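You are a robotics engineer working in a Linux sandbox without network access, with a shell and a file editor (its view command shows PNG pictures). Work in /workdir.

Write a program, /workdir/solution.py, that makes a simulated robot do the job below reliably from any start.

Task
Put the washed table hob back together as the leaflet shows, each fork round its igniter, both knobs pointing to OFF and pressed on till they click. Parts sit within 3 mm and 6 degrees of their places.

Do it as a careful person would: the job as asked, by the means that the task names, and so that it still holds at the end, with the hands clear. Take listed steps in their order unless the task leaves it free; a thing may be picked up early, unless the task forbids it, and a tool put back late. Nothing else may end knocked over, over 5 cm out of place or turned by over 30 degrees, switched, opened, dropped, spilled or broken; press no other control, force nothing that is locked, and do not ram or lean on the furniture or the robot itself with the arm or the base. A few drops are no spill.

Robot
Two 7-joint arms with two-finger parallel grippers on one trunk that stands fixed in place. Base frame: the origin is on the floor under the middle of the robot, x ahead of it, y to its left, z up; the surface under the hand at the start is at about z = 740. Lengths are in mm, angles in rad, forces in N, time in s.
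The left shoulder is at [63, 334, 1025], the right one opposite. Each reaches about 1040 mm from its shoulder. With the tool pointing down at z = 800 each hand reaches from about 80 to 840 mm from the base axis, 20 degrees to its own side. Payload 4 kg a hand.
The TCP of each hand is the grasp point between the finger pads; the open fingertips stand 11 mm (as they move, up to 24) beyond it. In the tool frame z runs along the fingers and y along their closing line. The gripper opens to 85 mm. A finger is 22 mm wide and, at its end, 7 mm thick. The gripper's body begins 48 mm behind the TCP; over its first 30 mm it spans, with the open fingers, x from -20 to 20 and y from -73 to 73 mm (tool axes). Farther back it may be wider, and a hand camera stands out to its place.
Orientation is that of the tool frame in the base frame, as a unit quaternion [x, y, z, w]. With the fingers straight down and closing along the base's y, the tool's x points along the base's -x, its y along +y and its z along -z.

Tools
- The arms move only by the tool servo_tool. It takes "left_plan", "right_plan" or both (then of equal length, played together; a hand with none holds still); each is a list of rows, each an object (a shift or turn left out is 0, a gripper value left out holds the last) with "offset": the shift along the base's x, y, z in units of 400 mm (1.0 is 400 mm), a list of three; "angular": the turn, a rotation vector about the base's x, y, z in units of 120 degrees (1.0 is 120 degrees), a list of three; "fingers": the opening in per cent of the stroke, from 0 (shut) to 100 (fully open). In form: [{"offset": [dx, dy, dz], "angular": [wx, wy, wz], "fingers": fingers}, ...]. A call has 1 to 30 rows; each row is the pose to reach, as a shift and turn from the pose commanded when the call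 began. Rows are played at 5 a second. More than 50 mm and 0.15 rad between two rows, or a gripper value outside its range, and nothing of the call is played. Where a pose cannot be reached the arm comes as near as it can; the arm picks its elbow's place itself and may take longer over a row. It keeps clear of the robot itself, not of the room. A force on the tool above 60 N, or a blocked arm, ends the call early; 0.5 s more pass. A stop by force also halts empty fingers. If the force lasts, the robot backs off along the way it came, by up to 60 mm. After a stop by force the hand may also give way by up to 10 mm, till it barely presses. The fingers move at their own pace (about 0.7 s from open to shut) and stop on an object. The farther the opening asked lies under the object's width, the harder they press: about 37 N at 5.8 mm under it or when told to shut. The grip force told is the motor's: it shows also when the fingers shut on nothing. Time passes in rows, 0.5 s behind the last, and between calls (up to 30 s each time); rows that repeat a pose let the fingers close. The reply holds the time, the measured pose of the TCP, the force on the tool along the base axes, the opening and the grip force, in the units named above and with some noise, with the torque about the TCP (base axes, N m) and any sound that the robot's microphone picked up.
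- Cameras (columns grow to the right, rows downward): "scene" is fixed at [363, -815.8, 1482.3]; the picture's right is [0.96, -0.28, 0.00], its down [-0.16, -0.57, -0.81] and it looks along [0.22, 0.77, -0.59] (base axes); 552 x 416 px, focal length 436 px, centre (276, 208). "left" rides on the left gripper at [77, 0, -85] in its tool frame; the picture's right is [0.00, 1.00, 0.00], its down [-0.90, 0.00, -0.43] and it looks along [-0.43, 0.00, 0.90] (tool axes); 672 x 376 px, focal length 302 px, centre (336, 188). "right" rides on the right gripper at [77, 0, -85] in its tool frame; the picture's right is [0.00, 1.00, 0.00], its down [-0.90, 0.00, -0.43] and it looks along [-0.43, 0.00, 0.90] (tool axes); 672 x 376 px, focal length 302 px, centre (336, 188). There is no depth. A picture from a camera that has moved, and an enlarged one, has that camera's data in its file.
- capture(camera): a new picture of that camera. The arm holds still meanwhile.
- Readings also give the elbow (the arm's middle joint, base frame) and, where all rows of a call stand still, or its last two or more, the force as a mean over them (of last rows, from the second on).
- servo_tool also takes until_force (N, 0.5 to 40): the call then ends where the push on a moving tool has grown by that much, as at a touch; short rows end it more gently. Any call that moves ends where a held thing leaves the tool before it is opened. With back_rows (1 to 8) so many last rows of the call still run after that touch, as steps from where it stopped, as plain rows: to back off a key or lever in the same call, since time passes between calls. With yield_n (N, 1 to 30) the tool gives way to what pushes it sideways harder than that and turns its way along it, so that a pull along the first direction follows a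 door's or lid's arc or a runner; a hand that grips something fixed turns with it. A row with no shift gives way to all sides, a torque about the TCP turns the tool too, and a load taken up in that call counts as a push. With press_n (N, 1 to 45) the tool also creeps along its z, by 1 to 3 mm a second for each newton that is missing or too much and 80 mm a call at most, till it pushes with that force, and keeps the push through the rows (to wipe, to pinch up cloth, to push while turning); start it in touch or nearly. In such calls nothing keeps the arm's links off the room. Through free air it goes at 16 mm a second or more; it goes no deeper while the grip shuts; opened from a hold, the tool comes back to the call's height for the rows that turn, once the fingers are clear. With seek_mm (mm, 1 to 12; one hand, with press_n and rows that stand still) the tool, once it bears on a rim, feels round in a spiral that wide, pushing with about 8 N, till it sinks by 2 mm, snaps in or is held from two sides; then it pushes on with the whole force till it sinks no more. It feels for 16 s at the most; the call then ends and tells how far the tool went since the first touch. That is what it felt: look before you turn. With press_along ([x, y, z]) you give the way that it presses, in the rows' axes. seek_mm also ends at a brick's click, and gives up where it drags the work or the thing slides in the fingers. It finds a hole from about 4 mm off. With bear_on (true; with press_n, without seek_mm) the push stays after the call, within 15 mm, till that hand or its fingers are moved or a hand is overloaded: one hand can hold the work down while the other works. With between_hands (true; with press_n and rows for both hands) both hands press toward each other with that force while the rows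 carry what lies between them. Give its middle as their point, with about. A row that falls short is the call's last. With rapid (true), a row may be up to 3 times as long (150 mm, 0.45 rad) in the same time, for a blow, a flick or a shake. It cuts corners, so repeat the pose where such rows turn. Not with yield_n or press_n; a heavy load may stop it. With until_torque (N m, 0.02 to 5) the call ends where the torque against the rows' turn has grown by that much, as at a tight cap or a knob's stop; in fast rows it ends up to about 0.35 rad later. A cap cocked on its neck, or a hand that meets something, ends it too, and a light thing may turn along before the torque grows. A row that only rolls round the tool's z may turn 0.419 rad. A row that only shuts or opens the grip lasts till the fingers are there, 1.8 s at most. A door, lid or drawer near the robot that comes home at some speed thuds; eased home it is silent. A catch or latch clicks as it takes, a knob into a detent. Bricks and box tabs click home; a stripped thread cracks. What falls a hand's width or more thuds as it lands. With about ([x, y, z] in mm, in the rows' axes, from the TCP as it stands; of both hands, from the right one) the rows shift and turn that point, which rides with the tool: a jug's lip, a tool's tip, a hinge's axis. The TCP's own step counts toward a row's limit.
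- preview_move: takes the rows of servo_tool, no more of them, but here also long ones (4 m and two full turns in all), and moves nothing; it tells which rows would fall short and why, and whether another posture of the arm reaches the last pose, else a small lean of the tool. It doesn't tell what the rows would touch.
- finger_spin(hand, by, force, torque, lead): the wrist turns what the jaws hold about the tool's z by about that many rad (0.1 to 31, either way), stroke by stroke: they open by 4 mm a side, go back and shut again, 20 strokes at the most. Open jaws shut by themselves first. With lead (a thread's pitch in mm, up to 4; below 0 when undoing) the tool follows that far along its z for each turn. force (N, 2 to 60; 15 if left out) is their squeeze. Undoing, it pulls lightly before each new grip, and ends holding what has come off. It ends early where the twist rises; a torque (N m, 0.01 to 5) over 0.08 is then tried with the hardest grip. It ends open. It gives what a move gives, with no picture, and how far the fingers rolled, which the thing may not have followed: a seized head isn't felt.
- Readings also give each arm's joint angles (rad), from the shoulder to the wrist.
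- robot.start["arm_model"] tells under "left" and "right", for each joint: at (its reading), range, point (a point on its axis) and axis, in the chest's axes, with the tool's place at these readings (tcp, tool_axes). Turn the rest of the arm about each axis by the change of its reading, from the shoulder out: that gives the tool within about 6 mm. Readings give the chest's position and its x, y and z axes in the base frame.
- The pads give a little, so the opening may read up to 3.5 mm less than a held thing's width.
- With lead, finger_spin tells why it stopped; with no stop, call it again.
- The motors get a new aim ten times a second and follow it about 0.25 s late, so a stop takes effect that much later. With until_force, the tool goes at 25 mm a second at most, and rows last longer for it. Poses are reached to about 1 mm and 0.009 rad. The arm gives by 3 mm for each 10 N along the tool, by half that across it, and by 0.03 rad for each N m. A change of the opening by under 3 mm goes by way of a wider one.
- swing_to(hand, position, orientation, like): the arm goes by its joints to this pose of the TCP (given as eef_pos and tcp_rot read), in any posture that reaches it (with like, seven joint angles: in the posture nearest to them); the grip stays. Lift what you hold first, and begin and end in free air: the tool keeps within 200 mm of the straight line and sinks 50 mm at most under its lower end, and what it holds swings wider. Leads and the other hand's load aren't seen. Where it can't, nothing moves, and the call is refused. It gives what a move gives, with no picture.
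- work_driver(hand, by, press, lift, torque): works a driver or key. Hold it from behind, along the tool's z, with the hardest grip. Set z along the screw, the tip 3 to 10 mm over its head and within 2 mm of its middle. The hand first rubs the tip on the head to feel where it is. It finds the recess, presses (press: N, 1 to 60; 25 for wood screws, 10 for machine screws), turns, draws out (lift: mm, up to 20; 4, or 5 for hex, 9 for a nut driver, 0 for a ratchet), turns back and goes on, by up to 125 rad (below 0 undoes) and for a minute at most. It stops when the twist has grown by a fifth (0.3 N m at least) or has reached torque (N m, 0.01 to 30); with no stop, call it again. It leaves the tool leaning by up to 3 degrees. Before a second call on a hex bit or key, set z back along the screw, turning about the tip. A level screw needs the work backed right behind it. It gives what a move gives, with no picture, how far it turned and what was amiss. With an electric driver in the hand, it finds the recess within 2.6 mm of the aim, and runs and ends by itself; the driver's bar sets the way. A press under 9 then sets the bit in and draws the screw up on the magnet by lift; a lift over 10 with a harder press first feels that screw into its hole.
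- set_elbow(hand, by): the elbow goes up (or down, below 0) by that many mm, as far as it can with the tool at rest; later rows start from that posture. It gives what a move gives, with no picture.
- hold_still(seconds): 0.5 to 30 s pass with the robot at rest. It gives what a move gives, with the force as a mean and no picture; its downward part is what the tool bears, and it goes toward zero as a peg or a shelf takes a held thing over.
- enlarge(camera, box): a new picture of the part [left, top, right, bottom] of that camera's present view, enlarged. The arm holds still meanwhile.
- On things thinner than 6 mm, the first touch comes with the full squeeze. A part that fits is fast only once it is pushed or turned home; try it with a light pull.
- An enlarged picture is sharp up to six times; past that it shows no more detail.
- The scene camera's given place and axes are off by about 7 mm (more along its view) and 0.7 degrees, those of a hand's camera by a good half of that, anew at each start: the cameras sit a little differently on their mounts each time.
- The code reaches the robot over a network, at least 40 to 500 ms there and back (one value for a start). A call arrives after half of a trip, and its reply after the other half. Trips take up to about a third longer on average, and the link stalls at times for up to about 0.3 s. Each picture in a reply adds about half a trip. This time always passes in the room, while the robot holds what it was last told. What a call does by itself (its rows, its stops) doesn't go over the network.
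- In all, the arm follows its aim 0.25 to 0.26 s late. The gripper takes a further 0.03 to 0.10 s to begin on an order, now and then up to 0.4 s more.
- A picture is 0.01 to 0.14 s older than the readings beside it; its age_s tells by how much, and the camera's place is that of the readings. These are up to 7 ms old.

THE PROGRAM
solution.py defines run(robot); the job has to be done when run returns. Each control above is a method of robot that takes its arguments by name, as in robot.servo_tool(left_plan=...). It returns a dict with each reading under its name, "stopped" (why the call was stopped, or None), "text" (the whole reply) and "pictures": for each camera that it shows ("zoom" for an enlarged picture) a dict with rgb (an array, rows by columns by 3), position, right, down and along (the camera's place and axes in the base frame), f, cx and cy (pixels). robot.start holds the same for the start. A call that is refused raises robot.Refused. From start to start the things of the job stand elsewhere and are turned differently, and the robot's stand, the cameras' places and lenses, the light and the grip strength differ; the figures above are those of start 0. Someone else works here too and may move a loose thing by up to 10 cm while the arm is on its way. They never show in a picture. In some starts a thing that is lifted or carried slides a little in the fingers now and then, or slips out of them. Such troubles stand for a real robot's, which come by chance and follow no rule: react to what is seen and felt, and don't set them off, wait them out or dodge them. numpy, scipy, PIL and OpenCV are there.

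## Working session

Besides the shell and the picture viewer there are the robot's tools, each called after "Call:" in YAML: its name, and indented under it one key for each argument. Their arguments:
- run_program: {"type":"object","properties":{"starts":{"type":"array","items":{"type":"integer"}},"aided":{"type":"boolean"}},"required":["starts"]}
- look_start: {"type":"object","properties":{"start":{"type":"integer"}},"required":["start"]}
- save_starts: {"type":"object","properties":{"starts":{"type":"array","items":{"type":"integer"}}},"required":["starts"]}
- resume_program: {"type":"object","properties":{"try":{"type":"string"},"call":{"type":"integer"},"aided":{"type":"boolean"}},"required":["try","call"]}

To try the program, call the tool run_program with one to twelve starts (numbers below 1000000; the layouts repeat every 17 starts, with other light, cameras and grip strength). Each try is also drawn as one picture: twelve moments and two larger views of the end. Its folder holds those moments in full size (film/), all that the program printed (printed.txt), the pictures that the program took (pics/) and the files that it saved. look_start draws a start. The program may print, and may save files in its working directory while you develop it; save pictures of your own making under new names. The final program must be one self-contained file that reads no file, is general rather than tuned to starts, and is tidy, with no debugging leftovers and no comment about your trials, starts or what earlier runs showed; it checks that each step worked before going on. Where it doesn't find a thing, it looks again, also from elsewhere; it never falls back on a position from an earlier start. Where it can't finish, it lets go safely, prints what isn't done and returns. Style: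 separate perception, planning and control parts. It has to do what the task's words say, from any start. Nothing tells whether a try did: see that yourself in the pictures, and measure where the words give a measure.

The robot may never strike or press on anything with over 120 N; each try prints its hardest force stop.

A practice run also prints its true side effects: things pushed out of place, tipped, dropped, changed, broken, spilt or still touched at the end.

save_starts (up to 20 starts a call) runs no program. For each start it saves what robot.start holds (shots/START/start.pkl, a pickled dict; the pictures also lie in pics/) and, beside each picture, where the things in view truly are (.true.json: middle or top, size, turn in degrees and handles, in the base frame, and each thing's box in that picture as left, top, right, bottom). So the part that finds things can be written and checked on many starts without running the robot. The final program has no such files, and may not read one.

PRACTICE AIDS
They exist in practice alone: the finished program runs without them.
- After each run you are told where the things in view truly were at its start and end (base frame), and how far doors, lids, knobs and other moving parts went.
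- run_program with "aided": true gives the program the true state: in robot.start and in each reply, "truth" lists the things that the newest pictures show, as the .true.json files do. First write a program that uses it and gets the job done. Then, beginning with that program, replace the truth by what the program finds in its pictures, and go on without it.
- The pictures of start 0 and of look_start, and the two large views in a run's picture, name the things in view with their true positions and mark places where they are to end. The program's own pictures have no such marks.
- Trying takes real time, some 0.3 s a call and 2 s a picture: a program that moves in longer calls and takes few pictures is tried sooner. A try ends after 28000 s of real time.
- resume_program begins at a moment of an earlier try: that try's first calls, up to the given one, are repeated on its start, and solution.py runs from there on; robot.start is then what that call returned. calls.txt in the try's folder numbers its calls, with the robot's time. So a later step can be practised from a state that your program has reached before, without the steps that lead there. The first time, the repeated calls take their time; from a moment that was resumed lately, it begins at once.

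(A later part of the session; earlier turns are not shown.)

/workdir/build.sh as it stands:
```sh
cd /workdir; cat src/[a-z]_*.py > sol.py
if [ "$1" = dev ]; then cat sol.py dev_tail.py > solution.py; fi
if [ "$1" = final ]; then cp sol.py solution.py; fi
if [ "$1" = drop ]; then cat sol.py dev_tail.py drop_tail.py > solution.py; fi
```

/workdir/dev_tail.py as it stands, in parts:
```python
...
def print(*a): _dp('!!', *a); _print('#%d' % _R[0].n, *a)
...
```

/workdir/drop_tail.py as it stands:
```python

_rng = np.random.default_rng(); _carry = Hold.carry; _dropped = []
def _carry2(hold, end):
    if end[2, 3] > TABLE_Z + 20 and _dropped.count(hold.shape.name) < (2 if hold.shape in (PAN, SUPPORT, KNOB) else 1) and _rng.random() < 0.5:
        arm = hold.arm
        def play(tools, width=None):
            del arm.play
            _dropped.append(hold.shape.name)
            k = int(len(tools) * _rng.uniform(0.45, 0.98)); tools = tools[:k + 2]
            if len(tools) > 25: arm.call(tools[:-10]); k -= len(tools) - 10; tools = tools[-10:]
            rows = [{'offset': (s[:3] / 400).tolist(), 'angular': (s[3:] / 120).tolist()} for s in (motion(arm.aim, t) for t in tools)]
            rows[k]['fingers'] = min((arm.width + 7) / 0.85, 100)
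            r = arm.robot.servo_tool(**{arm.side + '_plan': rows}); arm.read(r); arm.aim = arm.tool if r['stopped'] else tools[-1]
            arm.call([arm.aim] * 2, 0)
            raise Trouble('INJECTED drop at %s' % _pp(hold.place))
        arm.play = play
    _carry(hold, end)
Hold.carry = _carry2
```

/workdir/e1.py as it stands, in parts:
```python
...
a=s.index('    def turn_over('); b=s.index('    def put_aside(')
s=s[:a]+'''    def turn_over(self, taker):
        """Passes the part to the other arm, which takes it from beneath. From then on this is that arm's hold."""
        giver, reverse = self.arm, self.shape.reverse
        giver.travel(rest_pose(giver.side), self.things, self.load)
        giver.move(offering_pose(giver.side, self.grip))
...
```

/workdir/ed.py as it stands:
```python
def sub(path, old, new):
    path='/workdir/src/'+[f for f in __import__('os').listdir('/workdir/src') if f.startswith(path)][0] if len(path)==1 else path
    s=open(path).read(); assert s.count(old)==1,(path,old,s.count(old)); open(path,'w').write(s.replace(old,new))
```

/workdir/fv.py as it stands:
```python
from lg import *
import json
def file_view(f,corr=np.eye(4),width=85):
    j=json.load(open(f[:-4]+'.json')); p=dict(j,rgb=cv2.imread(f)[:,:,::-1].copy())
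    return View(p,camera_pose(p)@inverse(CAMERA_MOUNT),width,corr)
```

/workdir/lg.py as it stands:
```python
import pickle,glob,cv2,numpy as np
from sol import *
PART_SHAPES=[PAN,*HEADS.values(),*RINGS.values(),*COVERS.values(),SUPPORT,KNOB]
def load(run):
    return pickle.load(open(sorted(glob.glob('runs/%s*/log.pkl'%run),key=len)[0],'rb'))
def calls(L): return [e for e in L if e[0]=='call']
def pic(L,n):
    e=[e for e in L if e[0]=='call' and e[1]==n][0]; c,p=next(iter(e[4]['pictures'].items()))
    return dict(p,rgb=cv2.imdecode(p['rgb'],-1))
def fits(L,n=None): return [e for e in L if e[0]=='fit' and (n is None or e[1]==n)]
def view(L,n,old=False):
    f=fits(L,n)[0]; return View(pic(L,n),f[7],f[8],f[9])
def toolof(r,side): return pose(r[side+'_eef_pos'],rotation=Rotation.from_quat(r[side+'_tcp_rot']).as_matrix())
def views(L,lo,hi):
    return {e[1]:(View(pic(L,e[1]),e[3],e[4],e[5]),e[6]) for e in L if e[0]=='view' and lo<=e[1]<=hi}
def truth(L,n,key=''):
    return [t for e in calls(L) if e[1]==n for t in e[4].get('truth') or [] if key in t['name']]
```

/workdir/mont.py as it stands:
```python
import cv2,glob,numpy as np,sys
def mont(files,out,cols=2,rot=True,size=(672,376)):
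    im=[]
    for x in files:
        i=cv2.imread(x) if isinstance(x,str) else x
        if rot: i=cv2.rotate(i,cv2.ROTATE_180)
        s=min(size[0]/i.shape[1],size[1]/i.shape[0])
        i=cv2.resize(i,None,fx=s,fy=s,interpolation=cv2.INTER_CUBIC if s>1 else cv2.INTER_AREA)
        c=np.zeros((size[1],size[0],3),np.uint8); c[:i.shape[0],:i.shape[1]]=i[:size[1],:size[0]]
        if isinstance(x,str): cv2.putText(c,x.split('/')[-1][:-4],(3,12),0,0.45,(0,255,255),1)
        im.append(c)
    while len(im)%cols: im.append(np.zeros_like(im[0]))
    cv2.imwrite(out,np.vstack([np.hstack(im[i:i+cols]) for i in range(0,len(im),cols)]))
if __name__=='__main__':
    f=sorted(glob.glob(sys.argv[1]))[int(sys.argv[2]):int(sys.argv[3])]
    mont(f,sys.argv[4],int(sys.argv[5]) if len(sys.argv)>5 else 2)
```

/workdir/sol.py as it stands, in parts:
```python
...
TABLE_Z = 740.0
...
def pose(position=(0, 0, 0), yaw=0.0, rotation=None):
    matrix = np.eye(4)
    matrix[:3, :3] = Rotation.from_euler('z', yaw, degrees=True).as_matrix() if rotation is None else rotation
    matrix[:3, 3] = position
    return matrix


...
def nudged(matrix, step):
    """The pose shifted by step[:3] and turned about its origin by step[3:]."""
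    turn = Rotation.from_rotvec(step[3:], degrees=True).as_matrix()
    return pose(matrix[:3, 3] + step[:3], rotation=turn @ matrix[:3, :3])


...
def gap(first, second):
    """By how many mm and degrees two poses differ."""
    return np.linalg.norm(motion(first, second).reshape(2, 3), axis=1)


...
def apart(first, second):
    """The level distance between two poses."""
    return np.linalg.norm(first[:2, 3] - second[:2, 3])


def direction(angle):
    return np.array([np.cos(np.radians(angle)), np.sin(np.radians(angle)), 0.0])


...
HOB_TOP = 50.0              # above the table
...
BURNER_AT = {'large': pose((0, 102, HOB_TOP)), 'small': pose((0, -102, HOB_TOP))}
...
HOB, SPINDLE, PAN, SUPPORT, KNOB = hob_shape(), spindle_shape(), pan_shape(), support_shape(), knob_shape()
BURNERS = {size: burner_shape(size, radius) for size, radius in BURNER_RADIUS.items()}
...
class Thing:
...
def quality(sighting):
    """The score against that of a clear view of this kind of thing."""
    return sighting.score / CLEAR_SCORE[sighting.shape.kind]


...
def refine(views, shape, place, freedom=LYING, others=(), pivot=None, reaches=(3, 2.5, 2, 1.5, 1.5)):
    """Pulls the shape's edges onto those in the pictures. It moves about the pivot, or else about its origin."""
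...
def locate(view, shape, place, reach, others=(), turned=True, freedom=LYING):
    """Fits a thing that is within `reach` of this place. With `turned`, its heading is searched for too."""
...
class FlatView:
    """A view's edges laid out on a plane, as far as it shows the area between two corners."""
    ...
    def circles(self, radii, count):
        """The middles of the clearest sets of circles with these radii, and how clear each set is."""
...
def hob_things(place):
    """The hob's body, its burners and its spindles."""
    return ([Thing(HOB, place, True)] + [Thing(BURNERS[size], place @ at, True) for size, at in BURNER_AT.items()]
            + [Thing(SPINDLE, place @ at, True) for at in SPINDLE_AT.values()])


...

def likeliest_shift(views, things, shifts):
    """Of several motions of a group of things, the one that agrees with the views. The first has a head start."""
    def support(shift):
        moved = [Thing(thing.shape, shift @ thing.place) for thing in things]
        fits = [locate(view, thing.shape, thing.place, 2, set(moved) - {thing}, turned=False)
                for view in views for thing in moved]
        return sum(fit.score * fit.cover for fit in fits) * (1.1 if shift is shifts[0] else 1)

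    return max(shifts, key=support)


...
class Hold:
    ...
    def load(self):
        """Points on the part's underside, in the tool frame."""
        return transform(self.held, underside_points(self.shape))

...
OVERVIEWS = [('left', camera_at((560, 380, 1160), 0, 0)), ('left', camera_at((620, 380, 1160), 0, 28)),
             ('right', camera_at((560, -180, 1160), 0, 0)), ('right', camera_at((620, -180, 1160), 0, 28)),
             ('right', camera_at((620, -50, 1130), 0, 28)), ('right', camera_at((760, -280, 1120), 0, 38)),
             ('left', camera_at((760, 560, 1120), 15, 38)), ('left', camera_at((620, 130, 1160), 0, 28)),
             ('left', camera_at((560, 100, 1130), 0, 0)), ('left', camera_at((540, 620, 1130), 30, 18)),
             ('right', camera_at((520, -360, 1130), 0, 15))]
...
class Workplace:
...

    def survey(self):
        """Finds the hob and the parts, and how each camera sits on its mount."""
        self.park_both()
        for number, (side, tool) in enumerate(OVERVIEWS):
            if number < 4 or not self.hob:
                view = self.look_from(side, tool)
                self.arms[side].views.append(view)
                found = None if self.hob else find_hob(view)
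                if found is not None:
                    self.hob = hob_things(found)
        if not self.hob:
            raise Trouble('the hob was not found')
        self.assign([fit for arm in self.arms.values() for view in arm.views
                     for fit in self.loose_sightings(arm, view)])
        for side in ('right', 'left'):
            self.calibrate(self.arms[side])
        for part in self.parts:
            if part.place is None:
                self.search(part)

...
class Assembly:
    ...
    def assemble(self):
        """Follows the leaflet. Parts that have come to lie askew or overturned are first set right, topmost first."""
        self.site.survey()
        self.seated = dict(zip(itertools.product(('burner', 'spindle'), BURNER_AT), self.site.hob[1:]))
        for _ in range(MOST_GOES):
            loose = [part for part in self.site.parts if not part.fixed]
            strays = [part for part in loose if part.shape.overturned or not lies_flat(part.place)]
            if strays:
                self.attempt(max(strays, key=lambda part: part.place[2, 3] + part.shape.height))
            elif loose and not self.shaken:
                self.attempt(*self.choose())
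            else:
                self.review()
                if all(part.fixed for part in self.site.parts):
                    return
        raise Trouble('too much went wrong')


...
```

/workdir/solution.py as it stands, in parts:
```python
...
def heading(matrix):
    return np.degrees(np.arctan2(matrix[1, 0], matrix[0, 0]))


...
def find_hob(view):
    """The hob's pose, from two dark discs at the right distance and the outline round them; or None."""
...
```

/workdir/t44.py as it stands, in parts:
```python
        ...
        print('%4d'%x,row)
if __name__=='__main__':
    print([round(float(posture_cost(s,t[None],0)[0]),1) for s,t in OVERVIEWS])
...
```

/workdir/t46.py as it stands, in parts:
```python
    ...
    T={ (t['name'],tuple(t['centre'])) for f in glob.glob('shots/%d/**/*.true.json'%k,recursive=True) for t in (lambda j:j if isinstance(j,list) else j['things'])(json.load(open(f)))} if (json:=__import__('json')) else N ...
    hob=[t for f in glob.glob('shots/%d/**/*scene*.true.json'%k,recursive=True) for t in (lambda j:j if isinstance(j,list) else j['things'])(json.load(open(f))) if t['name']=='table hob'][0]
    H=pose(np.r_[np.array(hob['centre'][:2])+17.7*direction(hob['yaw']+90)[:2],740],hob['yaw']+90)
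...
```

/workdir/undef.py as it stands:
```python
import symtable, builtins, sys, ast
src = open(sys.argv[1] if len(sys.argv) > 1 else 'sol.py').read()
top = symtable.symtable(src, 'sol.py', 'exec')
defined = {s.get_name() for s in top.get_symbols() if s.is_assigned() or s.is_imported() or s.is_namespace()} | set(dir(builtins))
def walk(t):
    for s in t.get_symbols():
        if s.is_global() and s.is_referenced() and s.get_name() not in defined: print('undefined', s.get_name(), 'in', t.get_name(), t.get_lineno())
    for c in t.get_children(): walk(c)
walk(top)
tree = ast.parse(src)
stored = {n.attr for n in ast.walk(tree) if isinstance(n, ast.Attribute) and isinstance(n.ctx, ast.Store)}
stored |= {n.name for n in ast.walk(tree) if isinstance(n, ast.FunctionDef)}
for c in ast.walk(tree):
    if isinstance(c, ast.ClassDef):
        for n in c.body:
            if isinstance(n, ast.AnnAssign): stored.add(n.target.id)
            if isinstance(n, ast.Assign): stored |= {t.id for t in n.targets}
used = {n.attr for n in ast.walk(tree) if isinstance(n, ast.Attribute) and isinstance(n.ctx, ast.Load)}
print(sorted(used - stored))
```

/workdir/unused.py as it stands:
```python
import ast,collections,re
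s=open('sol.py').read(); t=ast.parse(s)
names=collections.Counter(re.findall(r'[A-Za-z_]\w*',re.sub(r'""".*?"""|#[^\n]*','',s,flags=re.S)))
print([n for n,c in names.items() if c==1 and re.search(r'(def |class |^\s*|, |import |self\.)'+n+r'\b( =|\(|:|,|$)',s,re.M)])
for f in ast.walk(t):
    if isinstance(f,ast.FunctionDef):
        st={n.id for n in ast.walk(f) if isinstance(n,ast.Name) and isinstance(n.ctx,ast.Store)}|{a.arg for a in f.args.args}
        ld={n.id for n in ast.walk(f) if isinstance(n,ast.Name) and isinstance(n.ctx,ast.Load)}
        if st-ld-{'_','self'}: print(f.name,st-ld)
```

Call:
run_program:
  starts: [87,88,89,90,91,92,93,94,95,96,97,98]

```text
start 87: the program ran to its end; ended at 578 s after 295 calls; force stops 0; side effects: none; picture: runs/038_start87/film.png
truly, at the start (base frame, mm): table hob middle [707.0, 103.0, 780.0], turned -95.0 degrees; drip pan middle [484.0, 552.0, 745.0], turned -16.0 degrees; large burner head middle [399.0, 273.0, 751.0], turned 113.0 degrees; large flame ring middle [356.0, 122.0, 745.0], turned 89.0 degrees; large flame cover middle [475.0, 136.0, 747.0], turned 81.0 degrees; pan support middle [787.0, 485.0, 770.0], turned 70.0 degrees; drip pan middle [490.0, -344.0, 745.0], turned -137.0 degrees; small burner head middle [483.0, 8.0, 751.0], turned -83.0 degrees; small flame ring middle [552.0, -168.0, 745.0], turned -50.0 degrees; small flame cover middle [381.0, -142.0, 747.0], turned -86.0 degrees; pan support middle [728.0, -296.0, 770.0], turned 89.0 degrees; hob knob middle [557.0, 362.0, 754.0], turned 64.0 degrees; hob knob middle [342.0, 45.0, 754.0], turned 41.0 degrees
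truly, at the end (base frame, mm): table hob middle [707.0, 103.0, 780.0], turned -95.0 degrees; drip pan middle [733.0, 203.0, 795.0], turned -69.0 degrees; large burner head middle [728.0, 204.0, 808.0], turned -95.0 degrees; large flame ring middle [734.0, 203.0, 821.0], turned 55.0 degrees; large flame cover middle [734.0, 203.0, 828.0], turned 121.0 degrees; pan support middle [733.0, 204.0, 820.0], turned 85.0 degrees; drip pan middle [717.0, 0.0, 795.0], turned -128.0 degrees; small burner head middle [708.0, 0.0, 808.0], turned -94.0 degrees; small flame cover middle [715.0, 0.0, 828.0], turned -46.0 degrees; pan support middle [717.0, -1.0, 820.0], turned 85.0 degrees; hob knob middle [608.0, 151.0, 806.0], turned -95.0 degrees; hob knob middle [602.0, 71.0, 806.0], turned -95.0 degrees
drip pan: the fingers are 0.0 mm apart instead of 4.2
The hob is put together.

start 88: the program ran to its end; ended at 460 s after 264 calls; force stops 0; side effects: none; picture: runs/038_start88/film.png
truly, at the start (base frame, mm): table hob middle [702.0, 163.0, 780.0], turned -88.0 degrees; drip pan middle [498.0, 605.0, 745.0], turned 104.0 degrees; large burner head middle [420.0, 450.0, 751.0], turned 118.0 degrees; large flame ring middle [347.0, 245.0, 745.0], turned 158.0 degrees; large flame cover middle [443.0, 103.0, 747.0], turned 110.0 degrees; pan support middle [776.0, 566.0, 770.0], turned -22.0 degrees; drip pan middle [496.0, -313.0, 745.0], turned 102.0 degrees; small burner head middle [391.0, -44.0, 751.0], turned 62.0 degrees; small flame ring middle [513.0, 9.0, 745.0], turned 62.0 degrees; small flame cover middle [489.0, 303.0, 747.0], turned 101.0 degrees; pan support middle [858.0, -200.0, 770.0], turned -172.0 degrees; hob knob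 middle [605.0, 408.0, 754.0], turned 85.0 degrees; hob knob middle [484.0, -96.0, 754.0], turned -135.0 degrees
truly, at the end (base frame, mm): table hob middle [702.0, 163.0, 780.0], turned -88.0 degrees; drip pan middle [717.0, 266.0, 795.0], turned 61.0 degrees; large burner head middle [711.0, 265.0, 808.0], turned -89.0 degrees; large flame ring middle [716.0, 265.0, 821.0], turned -178.0 degrees; large flame cover middle [716.0, 265.0, 828.0], turned -174.0 degrees; pan support middle [717.0, 265.0, 820.0], turned -88.0 degrees; drip pan middle [724.0, 62.0, 795.0], turned 122.0 degrees; small burner head middle [715.0, 61.0, 808.0], turned -89.0 degrees; small flame cover middle [724.0, 61.0, 828.0], turned 104.0 degrees; pan support middle [724.0, 62.0, 820.0], turned -178.0 degrees; hob knob middle [601.0, 120.0, 806.0], turned -88.0 degrees; hob knob middle [598.0, 200.0, 806.0], turned -88.0 degrees
The hob is put together.

start 89: the program ran to its end; ended at 490 s after 273 calls; force stops 0; side effects: none; picture: runs/038_start89/film.png
truly, at the start (base frame, mm): table hob middle [708.0, 69.0, 780.0], turned -90.0 degrees; drip pan middle [491.0, 479.0, 745.0], turned -40.0 degrees; large burner head middle [485.0, 162.0, 751.0], turned 113.0 degrees; large flame ring middle [355.0, 75.0, 745.0], turned -82.0 degrees; large flame cover middle [492.0, 42.0, 747.0], turned -65.0 degrees; pan support middle [757.0, 533.0, 770.0], turned 80.0 degrees; drip pan middle [442.0, -299.0, 745.0], turned -9.0 degrees; small burner head middle [429.0, -141.0, 751.0], turned 75.0 degrees; small flame ring middle [378.0, -6.0, 745.0], turned -7.0 degrees; small flame cover middle [507.0, 291.0, 747.0], turned -48.0 degrees; pan support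 middle [759.0, -292.0, 770.0], turned 116.0 degrees; hob knob middle [703.0, 334.0, 754.0], turned -120.0 degrees; hob knob middle [592.0, -184.0, 754.0], turned -146.0 degrees
truly, at the end (base frame, mm): table hob middle [708.0, 69.0, 780.0], turned -90.0 degrees; drip pan middle [726.0, 171.0, 795.0], turned -69.0 degrees; large burner head middle [720.0, 171.0, 808.0], turned -90.0 degrees; large flame ring middle [726.0, 170.0, 821.0], turned 1.0 degrees; large flame cover middle [726.0, 171.0, 828.0], turned -20.0 degrees; pan support middle [726.0, 172.0, 820.0], turned 0.0 degrees; drip pan middle [726.0, -33.0, 795.0], turned -11.0 degrees; small burner head middle [717.0, -34.0, 808.0], turned -90.0 degrees; small flame ring middle [726.0, -33.0, 821.0], turned -40.0 degrees; small flame cover middle [726.0, -32.0, 828.0], turned -123.0 degrees; pan support middle [726.0, -32.0, 820.0], turned 180.0 degrees; hob knob middle [606.0, 109.0, 806.0], turned -90.0 degrees; hob knob middle [606.0, 29.0, 806.0], turned -90.0 degrees
The hob is put together.

start 90: the program ran to its end; ended at 436 s after 264 calls; force stops 0; side effects: none; picture: runs/038_start90/film.png
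truly, at the start (base frame, mm): table hob middle [663.0, 118.0, 780.0], turned -87.0 degrees; drip pan middle [479.0, 490.0, 745.0], turned -180.0 degrees; large burner head middle [361.0, 277.0, 751.0], turned -81.0 degrees; large flame ring middle [452.0, 290.0, 745.0], turned -75.0 degrees; large flame cover middle [428.0, 151.0, 747.0], turned -119.0 degrees; pan support middle [699.0, 534.0, 770.0], turned -42.0 degrees; drip pan middle [405.0, -320.0, 745.0], turned 51.0 degrees; small burner head middle [428.0, 18.0, 751.0], turned -37.0 degrees; small flame ring middle [732.0, -159.0, 745.0], turned -52.0 degrees; small flame cover middle [450.0, -141.0, 747.0], turned -76.0 degrees; pan support middle [763.0, -323.0, 770.0], turned -83.0 degrees; hob knob middle [330.0, 200.0, 754.0], turned 6.0 degrees; hob knob middle [341.0, 96.0, 754.0], turned -111.0 degrees
truly, at the end (base frame, mm): table hob middle [663.0, 118.0, 780.0], turned -87.0 degrees; drip pan middle [677.0, 220.0, 795.0], turned 153.0 degrees; large burner head middle [670.0, 221.0, 808.0], turned -87.0 degrees; large flame ring middle [676.0, 221.0, 821.0], turned -88.0 degrees; large flame cover middle [676.0, 220.0, 828.0], turned -87.0 degrees; pan support middle [676.0, 221.0, 820.0], turned -87.0 degrees; drip pan middle [685.0, 16.0, 795.0], turned 57.0 degrees; small burner head middle [677.0, 16.0, 808.0], turned -87.0 degrees; small flame ring middle [685.0, 16.0, 821.0], turned -37.0 degrees; small flame cover middle [686.0, 16.0, 828.0], turned -58.0 degrees; pan support middle [685.0, 16.0, 820.0], turned 2.0 degrees; hob knob middle [559.0, 153.0, 806.0], turned -87.0 degrees; hob knob middle [563.0, 73.0, 806.0], turned -87.0 degrees
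The hob is put together.

start 91: the program ran to its end; ended at 529 s after 270 calls; force stops 0; side effects: none; picture: runs/038_start91/film.png
truly, at the start (base frame, mm): table hob middle [634.0, 94.0, 780.0], turned -94.0 degrees; drip pan middle [518.0, 514.0, 745.0], turned -91.0 degrees; large burner head middle [353.0, 367.0, 751.0], turned -125.0 degrees; large flame ring middle [388.0, 200.0, 745.0], turned -59.0 degrees; large flame cover middle [287.0, 83.0, 747.0], turned -169.0 degrees; pan support middle [702.0, 434.0, 770.0], turned 90.0 degrees; drip pan middle [380.0, -194.0, 745.0], turned 92.0 degrees; small burner head middle [439.0, 4.0, 751.0], turned 169.0 degrees; small flame ring middle [389.0, 115.0, 745.0], turned -1.0 degrees; small flame cover middle [346.0, -44.0, 747.0], turned -88.0 degrees; pan support middle [833.0, -260.0, 770.0], turned -77.0 degrees; hob knob middle [439.0, 355.0, 754.0], turned 81.0 degrees; hob knob middle [593.0, -212.0, 754.0], turned -5.0 degrees
truly, at the end (base frame, mm): table hob middle [634.0, 94.0, 780.0], turned -94.0 degrees; drip pan middle [659.0, 195.0, 795.0], turned -126.0 degrees; large burner head middle [653.0, 195.0, 808.0], turned -94.0 degrees; large flame ring middle [659.0, 195.0, 821.0], turned -64.0 degrees; large flame cover middle [659.0, 195.0, 828.0], turned -157.0 degrees; pan support middle [658.0, 196.0, 820.0], turned -4.0 degrees; drip pan middle [646.0, -8.0, 795.0], turned 72.0 degrees; small burner head middle [637.0, -8.0, 808.0], turned -94.0 degrees; small flame cover middle [645.0, -9.0, 828.0], turned -151.0 degrees; pan support middle [646.0, -8.0, 820.0], turned -4.0 degrees; hob knob middle [529.0, 61.0, 806.0], turned -94.0 degrees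; hob knob middle [534.0, 141.0, 806.0], turned -94.0 degrees
The hob is put together.

start 92: the program ran to its end; ended at 415 s after 253 calls; force stops 0; side effects: none; picture: runs/038_start92/film.png
truly, at the start (base frame, mm): table hob middle [693.0, 199.0, 780.0], turned -91.0 degrees; drip pan middle [467.0, 638.0, 745.0], turned 117.0 degrees; large burner head middle [473.0, 417.0, 751.0], turned -88.0 degrees; large flame ring middle [445.0, 211.0, 745.0], turned -71.0 degrees; large flame cover middle [479.0, 324.0, 747.0], turned -133.0 degrees; pan support middle [719.0, 634.0, 770.0], turned 108.0 degrees; drip pan middle [444.0, -139.0, 745.0], turned -76.0 degrees; small burner head middle [407.0, 84.0, 751.0], turned -134.0 degrees; small flame ring middle [498.0, 86.0, 745.0], turned -38.0 degrees; small flame cover middle [388.0, 357.0, 747.0], turned -117.0 degrees; pan support middle [844.0, -194.0, 770.0], turned 48.0 degrees; hob knob middle [613.0, 483.0, 754.0], turned 2.0 degrees; hob knob middle [634.0, -74.0, 754.0], turned -90.0 degrees
truly, at the end (base frame, mm): table hob middle [693.0, 199.0, 780.0], turned -91.0 degrees; drip pan middle [712.0, 301.0, 795.0], turned 71.0 degrees; large burner head middle [707.0, 301.0, 808.0], turned -91.0 degrees; large flame ring middle [713.0, 301.0, 821.0], turned -60.0 degrees; large flame cover middle [713.0, 301.0, 828.0], turned -104.0 degrees; pan support middle [713.0, 301.0, 820.0], turned 0.0 degrees; drip pan middle [711.0, 97.0, 795.0], turned -34.0 degrees; small burner head middle [702.0, 97.0, 808.0], turned -91.0 degrees; small flame cover middle [710.0, 97.0, 828.0], turned -58.0 degrees; pan support middle [710.0, 96.0, 820.0], turned 89.0 degrees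; hob knob middle [592.0, 240.0, 806.0], turned -90.0 degrees; hob knob middle [591.0, 160.0, 806.0], turned -91.0 degrees
The hob is put together.

start 93: the program ran to its end; ended at 411 s after 256 calls; force stops 0; side effects: none; picture: runs/038_start93/film.png
truly, at the start (base frame, mm): table hob middle [731.0, 221.0, 780.0], turned -83.0 degrees; drip pan middle [449.0, 652.0, 745.0], turned -110.0 degrees; large burner head middle [385.0, 443.0, 751.0], turned 80.0 degrees; large flame ring middle [516.0, 251.0, 745.0], turned 0.0 degrees; large flame cover middle [405.0, 311.0, 747.0], turned 42.0 degrees; pan support middle [755.0, 624.0, 770.0], turned -112.0 degrees; drip pan middle [438.0, -258.0, 745.0], turned -48.0 degrees; small burner head middle [356.0, 45.0, 751.0], turned -30.0 degrees; small flame ring middle [509.0, 74.0, 745.0], turned 18.0 degrees; small flame cover middle [516.0, -69.0, 747.0], turned 49.0 degrees; pan support middle [698.0, -174.0, 770.0], turned 160.0 degrees; hob knob middle [499.0, 370.0, 754.0], turned -48.0 degrees; hob knob middle [372.0, 215.0, 754.0], turned 162.0 degrees
truly, at the end (base frame, mm): table hob middle [731.0, 221.0, 780.0], turned -83.0 degrees; drip pan middle [738.0, 325.0, 795.0], turned -147.0 degrees; large burner head middle [731.0, 324.0, 808.0], turned -82.0 degrees; large flame ring middle [737.0, 324.0, 821.0], turned -8.0 degrees; large flame cover middle [738.0, 324.0, 828.0], turned 19.0 degrees; pan support middle [738.0, 325.0, 820.0], turned -173.0 degrees; drip pan middle [762.0, 123.0, 795.0], turned -57.0 degrees; small burner head middle [754.0, 120.0, 808.0], turned -84.0 degrees; small flame cover middle [761.0, 121.0, 828.0], turned 71.0 degrees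; pan support middle [762.0, 122.0, 820.0], turned -173.0 degrees; hob knob middle [625.0, 248.0, 806.0], turned -83.0 degrees; hob knob middle [635.0, 169.0, 806.0], turned -83.0 degrees
The hob is put together.

start 94: the program ran to its end; ended at 479 s after 267 calls; force stops 0; side effects: none; picture: runs/038_start94/film.png
truly, at the start (base frame, mm): table hob middle [713.0, 134.0, 780.0], turned -89.0 degrees; drip pan middle [508.0, 616.0, 745.0], turned 52.0 degrees; large burner head middle [595.0, 410.0, 751.0], turned -179.0 degrees; large flame ring middle [494.0, 276.0, 745.0], turned 80.0 degrees; large flame cover middle [385.0, 381.0, 747.0], turned -68.0 degrees; pan support middle [805.0, 561.0, 770.0], turned -110.0 degrees; drip pan middle [560.0, -248.0, 745.0], turned -172.0 degrees; small burner head middle [417.0, -113.0, 751.0], turned -69.0 degrees; small flame ring middle [417.0, 187.0, 745.0], turned -7.0 degrees; small flame cover middle [453.0, 90.0, 747.0], turned -105.0 degrees; pan support middle [821.0, -192.0, 770.0], turned -177.0 degrees; hob knob middle [537.0, 141.0, 754.0], turned -168.0 degrees; hob knob middle [532.0, 34.0, 754.0], turned -74.0 degrees
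truly, at the end (base frame, mm): table hob middle [713.0, 134.0, 780.0], turned -89.0 degrees; drip pan middle [729.0, 236.0, 795.0], turned 7.0 degrees; large burner head middle [722.0, 236.0, 808.0], turned -89.0 degrees; large flame ring middle [728.0, 236.0, 821.0], turned 62.0 degrees; large flame cover middle [728.0, 235.0, 828.0], turned -36.0 degrees; pan support middle [729.0, 236.0, 820.0], turned -178.0 degrees; drip pan middle [733.0, 31.0, 795.0], turned -171.0 degrees; small burner head middle [726.0, 32.0, 808.0], turned -89.0 degrees; small flame cover middle [734.0, 32.0, 828.0], turned -89.0 degrees; pan support middle [734.0, 32.0, 820.0], turned -179.0 degrees; hob knob middle [610.0, 171.0, 806.0], turned -89.0 degrees; hob knob middle [612.0, 91.0, 806.0], turned -89.0 degrees
The hob is put together.

start 95: the program ran to its end; ended at 465 s after 262 calls; force stops 0; side effects: none; picture: runs/038_start95/film.png
truly, at the start (base frame, mm): table hob middle [648.0, 173.0, 780.0], turned -94.0 degrees; drip pan middle [398.0, 614.0, 745.0], turned 178.0 degrees; large burner head middle [317.0, 347.0, 751.0], turned -37.0 degrees; large flame ring middle [326.0, 81.0, 745.0], turned 91.0 degrees; large flame cover middle [350.0, 191.0, 747.0], turned 130.0 degrees; pan support middle [592.0, 612.0, 770.0], turned 180.0 degrees; drip pan middle [417.0, -247.0, 745.0], turned 13.0 degrees; small burner head middle [531.0, -96.0, 751.0], turned 51.0 degrees; small flame ring middle [424.0, 62.0, 745.0], turned 94.0 degrees; small flame cover middle [456.0, 223.0, 747.0], turned -105.0 degrees; pan support middle [712.0, -231.0, 770.0], turned 109.0 degrees; hob knob middle [460.0, 415.0, 754.0], turned 119.0 degrees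; hob knob middle [438.0, -38.0, 754.0], turned 131.0 degrees
truly, at the end (base frame, mm): table hob middle [648.0, 173.0, 780.0], turned -94.0 degrees; drip pan middle [672.0, 274.0, 795.0], turned 113.0 degrees; large burner head middle [667.0, 274.0, 808.0], turned -94.0 degrees; large flame ring middle [673.0, 273.0, 821.0], turned 147.0 degrees; large flame cover middle [673.0, 273.0, 828.0], turned 111.0 degrees; pan support middle [672.0, 274.0, 820.0], turned 87.0 degrees; drip pan middle [660.0, 71.0, 795.0], turned 8.0 degrees; small burner head middle [651.0, 71.0, 808.0], turned -93.0 degrees; small flame cover middle [660.0, 71.0, 828.0], turned -123.0 degrees; pan support middle [660.0, 71.0, 820.0], turned 176.0 degrees; hob knob middle [549.0, 220.0, 806.0], turned -93.0 degrees; hob knob middle [544.0, 140.0, 806.0], turned -93.0 degrees
The hob is put together.

start 96: the program ran to its end; ended at 102 s after 45 calls; force stops 0; side effects: none; picture: runs/038_start96/film.png
truly, at the start (base frame, mm): table hob middle [686.0, 91.0, 780.0], turned -95.0 degrees; drip pan middle [399.0, 514.0, 745.0], turned 144.0 degrees; large burner head middle [359.0, 229.0, 751.0], turned -93.0 degrees; large flame ring middle [474.0, 267.0, 745.0], turned -60.0 degrees; large flame cover middle [430.0, 131.0, 747.0], turned 98.0 degrees; pan support middle [664.0, 444.0, 770.0], turned -78.0 degrees; drip pan middle [498.0, -309.0, 745.0], turned 150.0 degrees; small burner head middle [424.0, 26.0, 751.0], turned -70.0 degrees; small flame ring middle [338.0, 123.0, 745.0], turned 8.0 degrees; small flame cover middle [361.0, -79.0, 747.0], turned -96.0 degrees; pan support middle [761.0, -265.0, 770.0], turned -86.0 degrees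; hob knob middle [410.0, 366.0, 754.0], turned 174.0 degrees; hob knob middle [484.0, -134.0, 754.0], turned -75.0 degrees
truly, at the end (base frame, mm): table hob middle [686.0, 91.0, 780.0], turned -95.0 degrees; drip pan middle [399.0, 514.0, 745.0], turned 144.0 degrees; large burner head middle [359.0, 229.0, 751.0], turned -93.0 degrees; large flame ring middle [474.0, 267.0, 745.0], turned -60.0 degrees; large flame cover middle [430.0, 131.0, 747.0], turned 98.0 degrees; pan support middle [664.0, 444.0, 770.0], turned -78.0 degrees; drip pan middle [498.0, -309.0, 745.0], turned 150.0 degrees; small burner head middle [424.0, 26.0, 751.0], turned -70.0 degrees; small flame ring middle [338.0, 123.0, 745.0], turned 8.0 degrees; small flame cover middle [361.0, -79.0, 747.0], turned -96.0 degrees; pan support middle [761.0, -265.0, 770.0], turned -86.0 degrees; hob knob middle [410.0, 366.0, 754.0], turned 174.0 degrees; hob knob middle [484.0, -134.0, 754.0], turned -75.0 degrees
right arm: the arm does not reach its pose
Stopped: the right camera could not be calibrated.
Not done: drip pan, drip pan, large burner head, small burner head, large flame ring, small flame ring, large flame cover, small flame cover, pan support, pan support, hob knob, hob knob

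start 97: the program ran to its end; ended at 481 s after 275 calls; force stops 0; side effects: none; picture: runs/038_start97/film.png
truly, at the start (base frame, mm): table hob middle [713.0, 65.0, 780.0], turned -84.0 degrees; drip pan middle [448.0, 525.0, 745.0], turned 17.0 degrees; large burner head middle [393.0, 295.0, 751.0], turned -120.0 degrees; large flame ring middle [373.0, 179.0, 745.0], turned 171.0 degrees; large flame cover middle [403.0, 50.0, 747.0], turned 121.0 degrees; pan support middle [756.0, 420.0, 770.0], turned 10.0 degrees; drip pan middle [468.0, -317.0, 745.0], turned -150.0 degrees; small burner head middle [488.0, -66.0, 751.0], turned 76.0 degrees; small flame ring middle [332.0, -66.0, 745.0], turned -101.0 degrees; small flame cover middle [481.0, 230.0, 747.0], turned 83.0 degrees; pan support middle [723.0, -307.0, 770.0], turned 111.0 degrees; hob knob middle [501.0, 327.0, 754.0], turned -81.0 degrees; hob knob middle [406.0, -148.0, 754.0], turned -52.0 degrees
truly, at the end (base frame, mm): table hob middle [713.0, 65.0, 780.0], turned -84.0 degrees; drip pan middle [719.0, 169.0, 795.0], turned -20.0 degrees; large burner head middle [713.0, 168.0, 808.0], turned -83.0 degrees; large flame ring middle [719.0, 168.0, 821.0], turned 171.0 degrees; large flame cover middle [719.0, 168.0, 828.0], turned 132.0 degrees; pan support middle [719.0, 169.0, 820.0], turned 6.0 degrees; drip pan middle [742.0, -34.0, 795.0], turned -156.0 degrees; small burner head middle [733.0, -35.0, 808.0], turned -83.0 degrees; small flame cover middle [742.0, -35.0, 828.0], turned 75.0 degrees; pan support middle [742.0, -34.0, 820.0], turned -173.0 degrees; hob knob middle [607.0, 94.0, 806.0], turned -84.0 degrees; hob knob middle [616.0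, 14.0, 806.0], turned -83.0 degrees
The hob is put together.

start 98: the program ran to its end; ended at 586 s after 272 calls; force stops 0; side effects: none; picture: runs/038_start98/film.png
truly, at the start (base frame, mm): table hob middle [718.0, 49.0, 780.0], turned -84.0 degrees; drip pan middle [503.0, 556.0, 745.0], turned 114.0 degrees; large burner head middle [570.0, 358.0, 751.0], turned -90.0 degrees; large flame ring middle [488.0, 195.0, 745.0], turned 28.0 degrees; large flame cover middle [503.0, 58.0, 747.0], turned -131.0 degrees; pan support middle [813.0, 404.0, 770.0], turned 20.0 degrees; drip pan middle [457.0, -404.0, 745.0], turned 126.0 degrees; small burner head middle [397.0, -174.0, 751.0], turned 78.0 degrees; small flame ring middle [501.0, -113.0, 745.0], turned -109.0 degrees; small flame cover middle [405.0, 59.0, 747.0], turned 102.0 degrees; pan support middle [823.0, -323.0, 770.0], turned -120.0 degrees; hob knob middle [388.0, 247.0, 754.0], turned -4.0 degrees; hob knob middle [342.0, -9.0, 754.0], turned -78.0 degrees
truly, at the end (base frame, mm): table hob middle [718.0, 49.0, 780.0], turned -84.0 degrees; drip pan middle [726.0, 152.0, 795.0], turned 62.0 degrees; large burner head middle [720.0, 151.0, 808.0], turned -85.0 degrees; large flame ring middle [725.0, 152.0, 821.0], turned 21.0 degrees; large flame cover middle [725.0, 152.0, 828.0], turned -110.0 degrees; pan support middle [725.0, 152.0, 820.0], turned 6.0 degrees; drip pan middle [747.0, -50.0, 795.0], turned 147.0 degrees; small burner head middle [739.0, -52.0, 808.0], turned -83.0 degrees; small flame cover middle [748.0, -51.0, 828.0], turned 18.0 degrees; pan support middle [747.0, -50.0, 820.0], turned -84.0 degrees; hob knob middle [613.0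, 78.0, 806.0], turned -84.0 degrees; hob knob middle [621.0, -1.0, 806.0], turned -84.0 degrees
The hob is put together.
```

```bash
cd /workdir && md5sum solution.py && cat > t49.py <<'E'
from fv import *
from mont import mont
d='runs/038_start96/pics/'
names=sorted(x.split('/')[-1][:-4] for x in glob.glob(d+'*.png') if 'scene' not in x)
for n in names:
    v=file_view(d+n+'.png'); f=find_hob(v)
    print(n,v.eye.round(),None if f is None else (f[:2,3].round(1),round(heading(f),1)))
mont([d+x+'.png' for x in [names[3]]+names[6:9]],'v/a.png',2,rot=False,size=(560,314))
E
python3 t49.py
```

```text
89ad1988390feffb18d3a54fec190c8b  solution.py
000_left [ 354.  161. 1176.] (array([698.7,  84.4]), np.float64(-3.3))
000_right [ 332. -210. 1178.] (array([694.5,  87.6]), np.float64(-5.3))
011_left [ 561.  379. 1160.] None
013_left [ 623.  379. 1160.] (array([711. ,  98.9]), np.float64(-4.0))
018_right [ 560. -180. 1160.] None
020_right [ 619. -181. 1162.] (array([710.9,  91.3]), np.float64(-4.7))
023_right [ 302.  -28. 1043.] None
026_right [ 212.   52. 1013.] None
030_right [ 210. -109. 1014.] None
032_right [223. -28. 963.] None
035_right [ 286.  -64. 1029.] None
037_right [ 213.    5. 1012.] None
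041_right [ 212. -156. 1011.] None
044_right [223. -77. 962.] None
046_right [ 303.   24. 1040.] None
049_right [ 213.  104. 1011.] (array([409.4, -43.8]), np.float64(-82.9))
053_right [ 212.  -56. 1010.] None
055_right [224.  24. 961.] None
```

View /workdir/v/a.png

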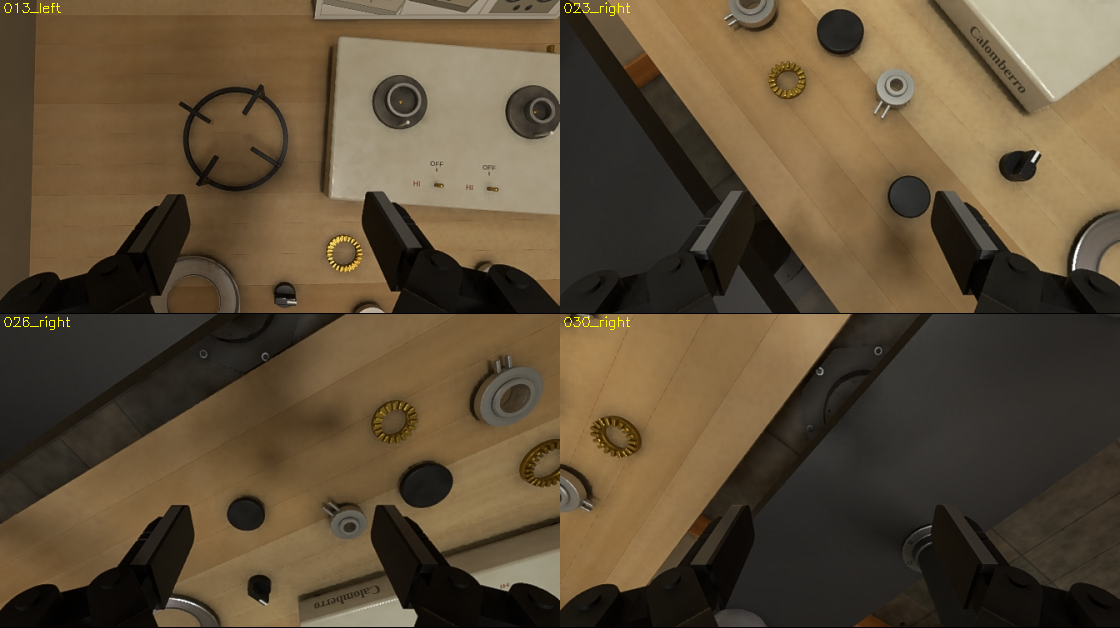

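```bash
cd /workdir && cat > t50.py <<'E'
from fv import *
import pickle, sys
from multiprocessing import Pool
def hobtruth(k):
    hob=[t for f in glob.glob('shots/%d/**/*scene*.true.json'%k,recursive=True) for t in (lambda j:j if isinstance(j,list) else j['things'])(json.load(open(f))) if t['name']=='table hob'][0]
    return pose(np.r_[np.array(hob['centre'][:2])+17.7*direction(hob['yaw']+90)[:2],740],hob['yaw']+90)
def cands(view):
    spacing = apart(*BURNER_AT.values())
    be = [BURNERS[size].edges + np.r_[at[:3, 3], 0, 0, 0, 0] for size, at in BURNER_AT.items()]
    whole = replace(HOB, edges=[HOB.edges, *be])
    discs = FlatView(view, pose((0, 0, TABLE_Z + HOB_TOP + 3))).circles((41,), 6)[0][:, :2]
    for large, small in itertools.permutations(discs, 2):
        if abs(np.linalg.norm(large - small) - spacing) < 14:
            place = pose(np.r_[(large + small) / 2, TABLE_Z], np.degrees(np.arctan2(*(large - small)[::-1])) - 90)
            body = refine([view], HOB, place, reaches=(8, 6, 4, 3, 2))
            if apart(body.place, place) < 10:
                w=refine([view], whole, place)
                b=[locate(view,t.shape,t.place,4,turned=False) for t in hob_things(w.place)[1:3]]
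                yield w.place,body.score,w.score,w.cover,[quality(x) for x in b],[x.cover for x in b]
def one(d):
    H=hobtruth(int(d.split('start')[1])%17); out=[]
    fs=[f for f in sorted(glob.glob(d+'/pics/*.png')) if 'scene' not in f][:18 if d.endswith('96') else 10]
    for i,f in enumerate(fs):
        for c in cands(file_view(f)):
            g=gap(c[0],H); out.append((d[5:],i,'true' if g[0]<20 and g[1]<8 else 'flip' if g[0]<20 and g[1]>170 else 'false',*c[1:]))
    return out
if __name__=='__main__':
    R=sum(Pool(2).map(one,sorted(glob.glob('runs/03[1358]_*'))),[]); pickle.dump(R,open('data/t50.pkl','wb'))
    for lab in ('true','flip','false'):
        A=np.array([(r[3],r[4],min(r[6]),np.mean(r[6])) for r in R if r[2]==lab and r[5]>0.5]); print(lab,len(A),'body whole minB meanB'); print(np.percentile(A,[0,2,10,50,90,99,100],axis=0).round(2).T)
    for r in R:
        if r[2]=='false' and r[3]>0.27 and r[5]>0.5: print(r[:3],np.round(r[3:6],2),np.round(r[6],2),np.round(r[7],2))
E
OMP_NUM_THREADS=1 timeout 570 python3 t50.py
```

```text
true 191 body whole minB meanB
[[0.09 0.3  0.43 0.61 0.75 0.86 0.88]
 [0.27 0.37 0.46 0.66 0.77 0.8  0.81]
 [0.61 0.7  0.91 1.1  1.17 1.19 1.2 ]
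 [0.64 0.86 0.97 1.13 1.18 1.2  1.21]]
flip 189 body whole minB meanB
[[0.   0.07 0.19 0.29 0.37 0.43 0.48]
 [0.19 0.31 0.39 0.5  0.58 0.63 0.64]
 [0.29 0.6  0.66 0.8  0.89 0.93 0.94]
 [0.51 0.67 0.72 0.85 0.95 1.04 1.05]]
false 756 body whole minB meanB
[[0.   0.01 0.02 0.06 0.14 0.32 0.75]
 [0.02 0.05 0.08 0.16 0.4  0.55 0.59]
 [0.04 0.08 0.12 0.22 0.39 0.58 0.66]
 [0.08 0.12 0.17 0.34 0.7  0.81 0.88]]
('031_start55', 6, 'false') [0.3  0.31 0.9 ] [0.74 0.23] [1. 1.]
('031_start55', 6, 'false') [0.3  0.13 0.89] [0.73 0.22] [1.   0.97]
('031_start61', 0, 'false') [0.28 0.29 0.52] [0.83 0.3 ] [0.45 0.65]
('033_start64', 6, 'false') [0.3  0.35 0.8 ] [0.71 0.4 ] [1.  0.7]
('033_start64', 8, 'false') [0.33 0.13 0.61] [0.19 0.16] [0.52 0.78]
('033_start65', 0, 'false') [0.34 0.4  0.97] [0.25 0.96] [1. 1.]
('033_start67', 5, 'false') [0.75 0.18 0.71] [0.21 1.  ] [0.6 1. ]
('033_start71', 0, 'false') [0.36 0.5  0.74] [1.02 0.43] [1.   0.58]
('033_start72', 6, 'false') [0.29 0.3  0.91] [0.76 0.19] [1. 1.]
('035_start75', 7, 'false') [0.34 0.27 0.74] [0.79 0.17] [1.   0.72]
('035_start78', 0, 'false') [0.28 0.31 0.74] [0.81 0.3 ] [0.56 1.  ]
('035_start81', 8, 'false') [0.3  0.13 0.6 ] [0.2  0.18] [0.5  0.79]
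('035_start82', 0, 'false') [0.28 0.38 0.96] [0.27 0.95] [1.   0.97]
('035_start82', 6, 'false') [0.36 0.38 0.71] [0.33 0.77] [0.68 1.  ]
('038_start91', 8, 'false') [0.31 0.11 0.72] [0.1  0.21] [0.85 0.74]
('038_start92', 7, 'false') [0.3  0.29 0.72] [0.54 0.19] [1.   0.62]
('038_start96', 1, 'false') [0.36 0.25 0.62] [0.43 1.13] [1.   0.22]
('038_start96', 15, 'false') [0.36 0.13 0.55] [0.31 0.2 ] [0.6  0.58]
```

```bash
cd /workdir && python3 - <<'E'
from ed import sub
sub('c', '''def likeliest_shift(''', '''def shows_burners(view, hob):
    """Whether both bare burners are clearly seen where a hob at this pose has them."""
    burners = hob_things(hob)[1:3]
    return all(quality(locate(view, burner.shape, burner.place, 4, turned=False)) > 0.65 for burner in burners)


def likeliest_shift(''')
sub('f', '''    def survey(self):
''', '''    def forget(self):
        """Drops all that has been seen."""
        self.hob, self.parts = [], [Thing(part.shape) for part in self.parts]
        for arm in self.arms.values():
            arm.views = []

    def survey(self, overviews):
''')
sub('f', "        for number, (side, tool) in enumerate(OVERVIEWS):\n            if number < 4", "        for number, (side, tool) in enumerate(overviews):\n            if number < 4")
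sub('f', "                if found is not None:\n                    self.hob", "                if found is not None and shows_burners(view, found):\n                    self.hob")
sub('f', '''        self.site.survey()
''', '''        try:
            self.site.survey(OVERVIEWS)
        except Trouble as trouble:
            print(f'Looking again from elsewhere: {trouble}.')
            self.site.forget()
            self.site.survey(OVERVIEWS[::-1])
''')
E
sh build.sh; python3 undef.py | grep undefined; awk 'length>120' sol.py
cat > t51.py <<'E'
from t50 import *
def first(d):
    H=hobtruth(int(d.split('start')[1])%17); out=[]
    fs=[f for f in sorted(glob.glob(d+'/pics/*.png')) if 'scene' not in f][2:6]
    for f in fs:
        v=file_view(f); h=find_hob(v)
        g=None if h is None else gap(h,H)
        out.append('-' if h is None else ('T' if g[0]<20 and g[1]<8 else 'R' if g[0]<20 else 'F') if shows_burners(v,h) else 'x')
    return d.split('start')[1]+':'+''.join(out)
if __name__=='__main__':
    print(*Pool(2).map(first,sorted(glob.glob('runs/03[1358]_*'))))
    rng=np.random.default_rng(0)
    for i in range(30):
        v=file_view('runs/038_start96/pics/011_left.png',nudged(np.eye(4),rng.normal(size=6)*(.3,.3,.3,.05,.05,.05))); h=find_hob(v)
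        if h is not None: print(h[:2,3].round(),shows_burners(v,h),end='; ')
E
OMP_NUM_THREADS=1 timeout 570 python3 t51.py
```

```text
51:-T-T 52:---T 53:-T-T 54:-T-- 55:-T-T 56:-T-T 57:-T-T 58:-T-- 59:-T-- 60:-T-T 61:-T-- 62:-T-T 63:-T-T 64:-T-T 65:-T-T 66:-T-T 67:-T-x 68:-T-T 69:---T 70:-T-T 71:-T-- 72:-T-T 73:-T-T 74:-T-T 75:-T-- 76:-T-- 77:-T-T 78:-T-- 79:-T-T 80:-T-T 81:---T 82:-T-T 83:-T-T 84:-T-- 85:-T-T 86:---T 87:-T-T 88:-T-- 89:-T-T 90:-T-T 91:-T-T 92:-T-- 93:-T-- 94:-T-T 95:-T-- 96:-T-T 97:-T-T 98:-T-T
[423.  74.] False; 
```

```bash
cd /workdir && cat > x_resurvey_tail.py <<'E'

_n = [0]
_fh, _sb = find_hob, shows_burners
def find_hob(view):
    _n[0] += 1
    return pose((423, 74, 740), 100) if _n[0] == 1 else _fh(view)
def shows_burners(view, hob):
    return _n[0] == 1 or _sb(view, hob)
E
cat sol.py dev_tail.py x_resurvey_tail.py > solution.py; python3 -c "import solution"
```

```text
(no output)
```

Call:
run_program:
  starts: [96]
  aided: true

```text
start 96: the program ran to its end; ended at 888 s after 462 calls; force stops 0; side effects: none; picture: runs/039_start96/film.png
truly, at the start (base frame, mm): table hob middle [686.0, 91.0, 780.0], turned -95.0 degrees; drip pan middle [399.0, 514.0, 745.0], turned 144.0 degrees; large burner head middle [359.0, 229.0, 751.0], turned -93.0 degrees; large flame ring middle [474.0, 267.0, 745.0], turned -60.0 degrees; large flame cover middle [430.0, 131.0, 747.0], turned 98.0 degrees; pan support middle [664.0, 444.0, 770.0], turned -78.0 degrees; drip pan middle [498.0, -309.0, 745.0], turned 150.0 degrees; small burner head middle [424.0, 26.0, 751.0], turned -70.0 degrees; small flame ring middle [338.0, 123.0, 745.0], turned 8.0 degrees; small flame cover middle [361.0, -79.0,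 747.0], turned -96.0 degrees; pan support middle [761.0, -265.0, 770.0], turned -86.0 degrees; hob knob middle [410.0, 366.0, 754.0], turned 174.0 degrees; hob knob middle [484.0, -134.0, 754.0], turned -75.0 degrees
truly, at the end (base frame, mm): table hob middle [686.0, 91.0, 780.0], turned -95.0 degrees; drip pan middle [713.0, 191.0, 795.0], turned 81.0 degrees; large burner head middle [706.0, 192.0, 808.0], turned -94.0 degrees; large flame ring middle [712.0, 192.0, 821.0], turned -64.0 degrees; large flame cover middle [712.0, 192.0, 828.0], turned 108.0 degrees; pan support middle [713.0, 191.0, 820.0], turned -4.0 degrees; drip pan middle [696.0, -12.0, 795.0], turned 146.0 degrees; small burner head middle [687.0, -12.0, 808.0], turned -94.0 degrees; small flame cover middle [695.0, -12.0, 828.0], turned -70.0 degrees; pan support middle [696.0, -12.0, 820.0], turned -95.0 degrees; hob knob middle [588.0, 139.0, 806.0], turned -94.0 degrees; hob knob middle [581.0, 60.0, 806.0], turned -95.0 degrees
#28 left arm: the arm does not reach its pose
#35 left arm: the arm does not reach its pose
#188 Looking again from elsewhere: the small burner head was not found.
#245    search drip pan (405.6 -277.1 740.0 h0.0 t0.0)
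#462 The hob is put together.
#462 robot 888s real 1085s
```

```bash
cd /workdir && sh build.sh final && python3 -c "import solution" && python3 unused.py; rm -rf src_v5; cp -r src src_v5; cp solution.py final_v5.py; md5sum solution.py
```

```text
['__post_init__', 'set', 'break', 'run']
33be5afb9c84c5d7ca0f2b0e272476b8  solution.py
```

```bash
cd /workdir && md5sum solution.py && cmp solution.py final_v5.py && tail -12 solution.py
```

```text
33be5afb9c84c5d7ca0f2b0e272476b8  solution.py
        raise Trouble('too much went wrong')


def run(robot):
    assembly = Assembly(robot)
    try:
        assembly.assemble()
    except Trouble as trouble:
        print(f'Stopped: {trouble}.')
    assembly.site.park_both()
    undone = [part.shape.name for part in assembly.site.parts if not part.fixed]
    print('Not done: ' + ', '.join(undone) if undone else 'The hob is put together.')
```

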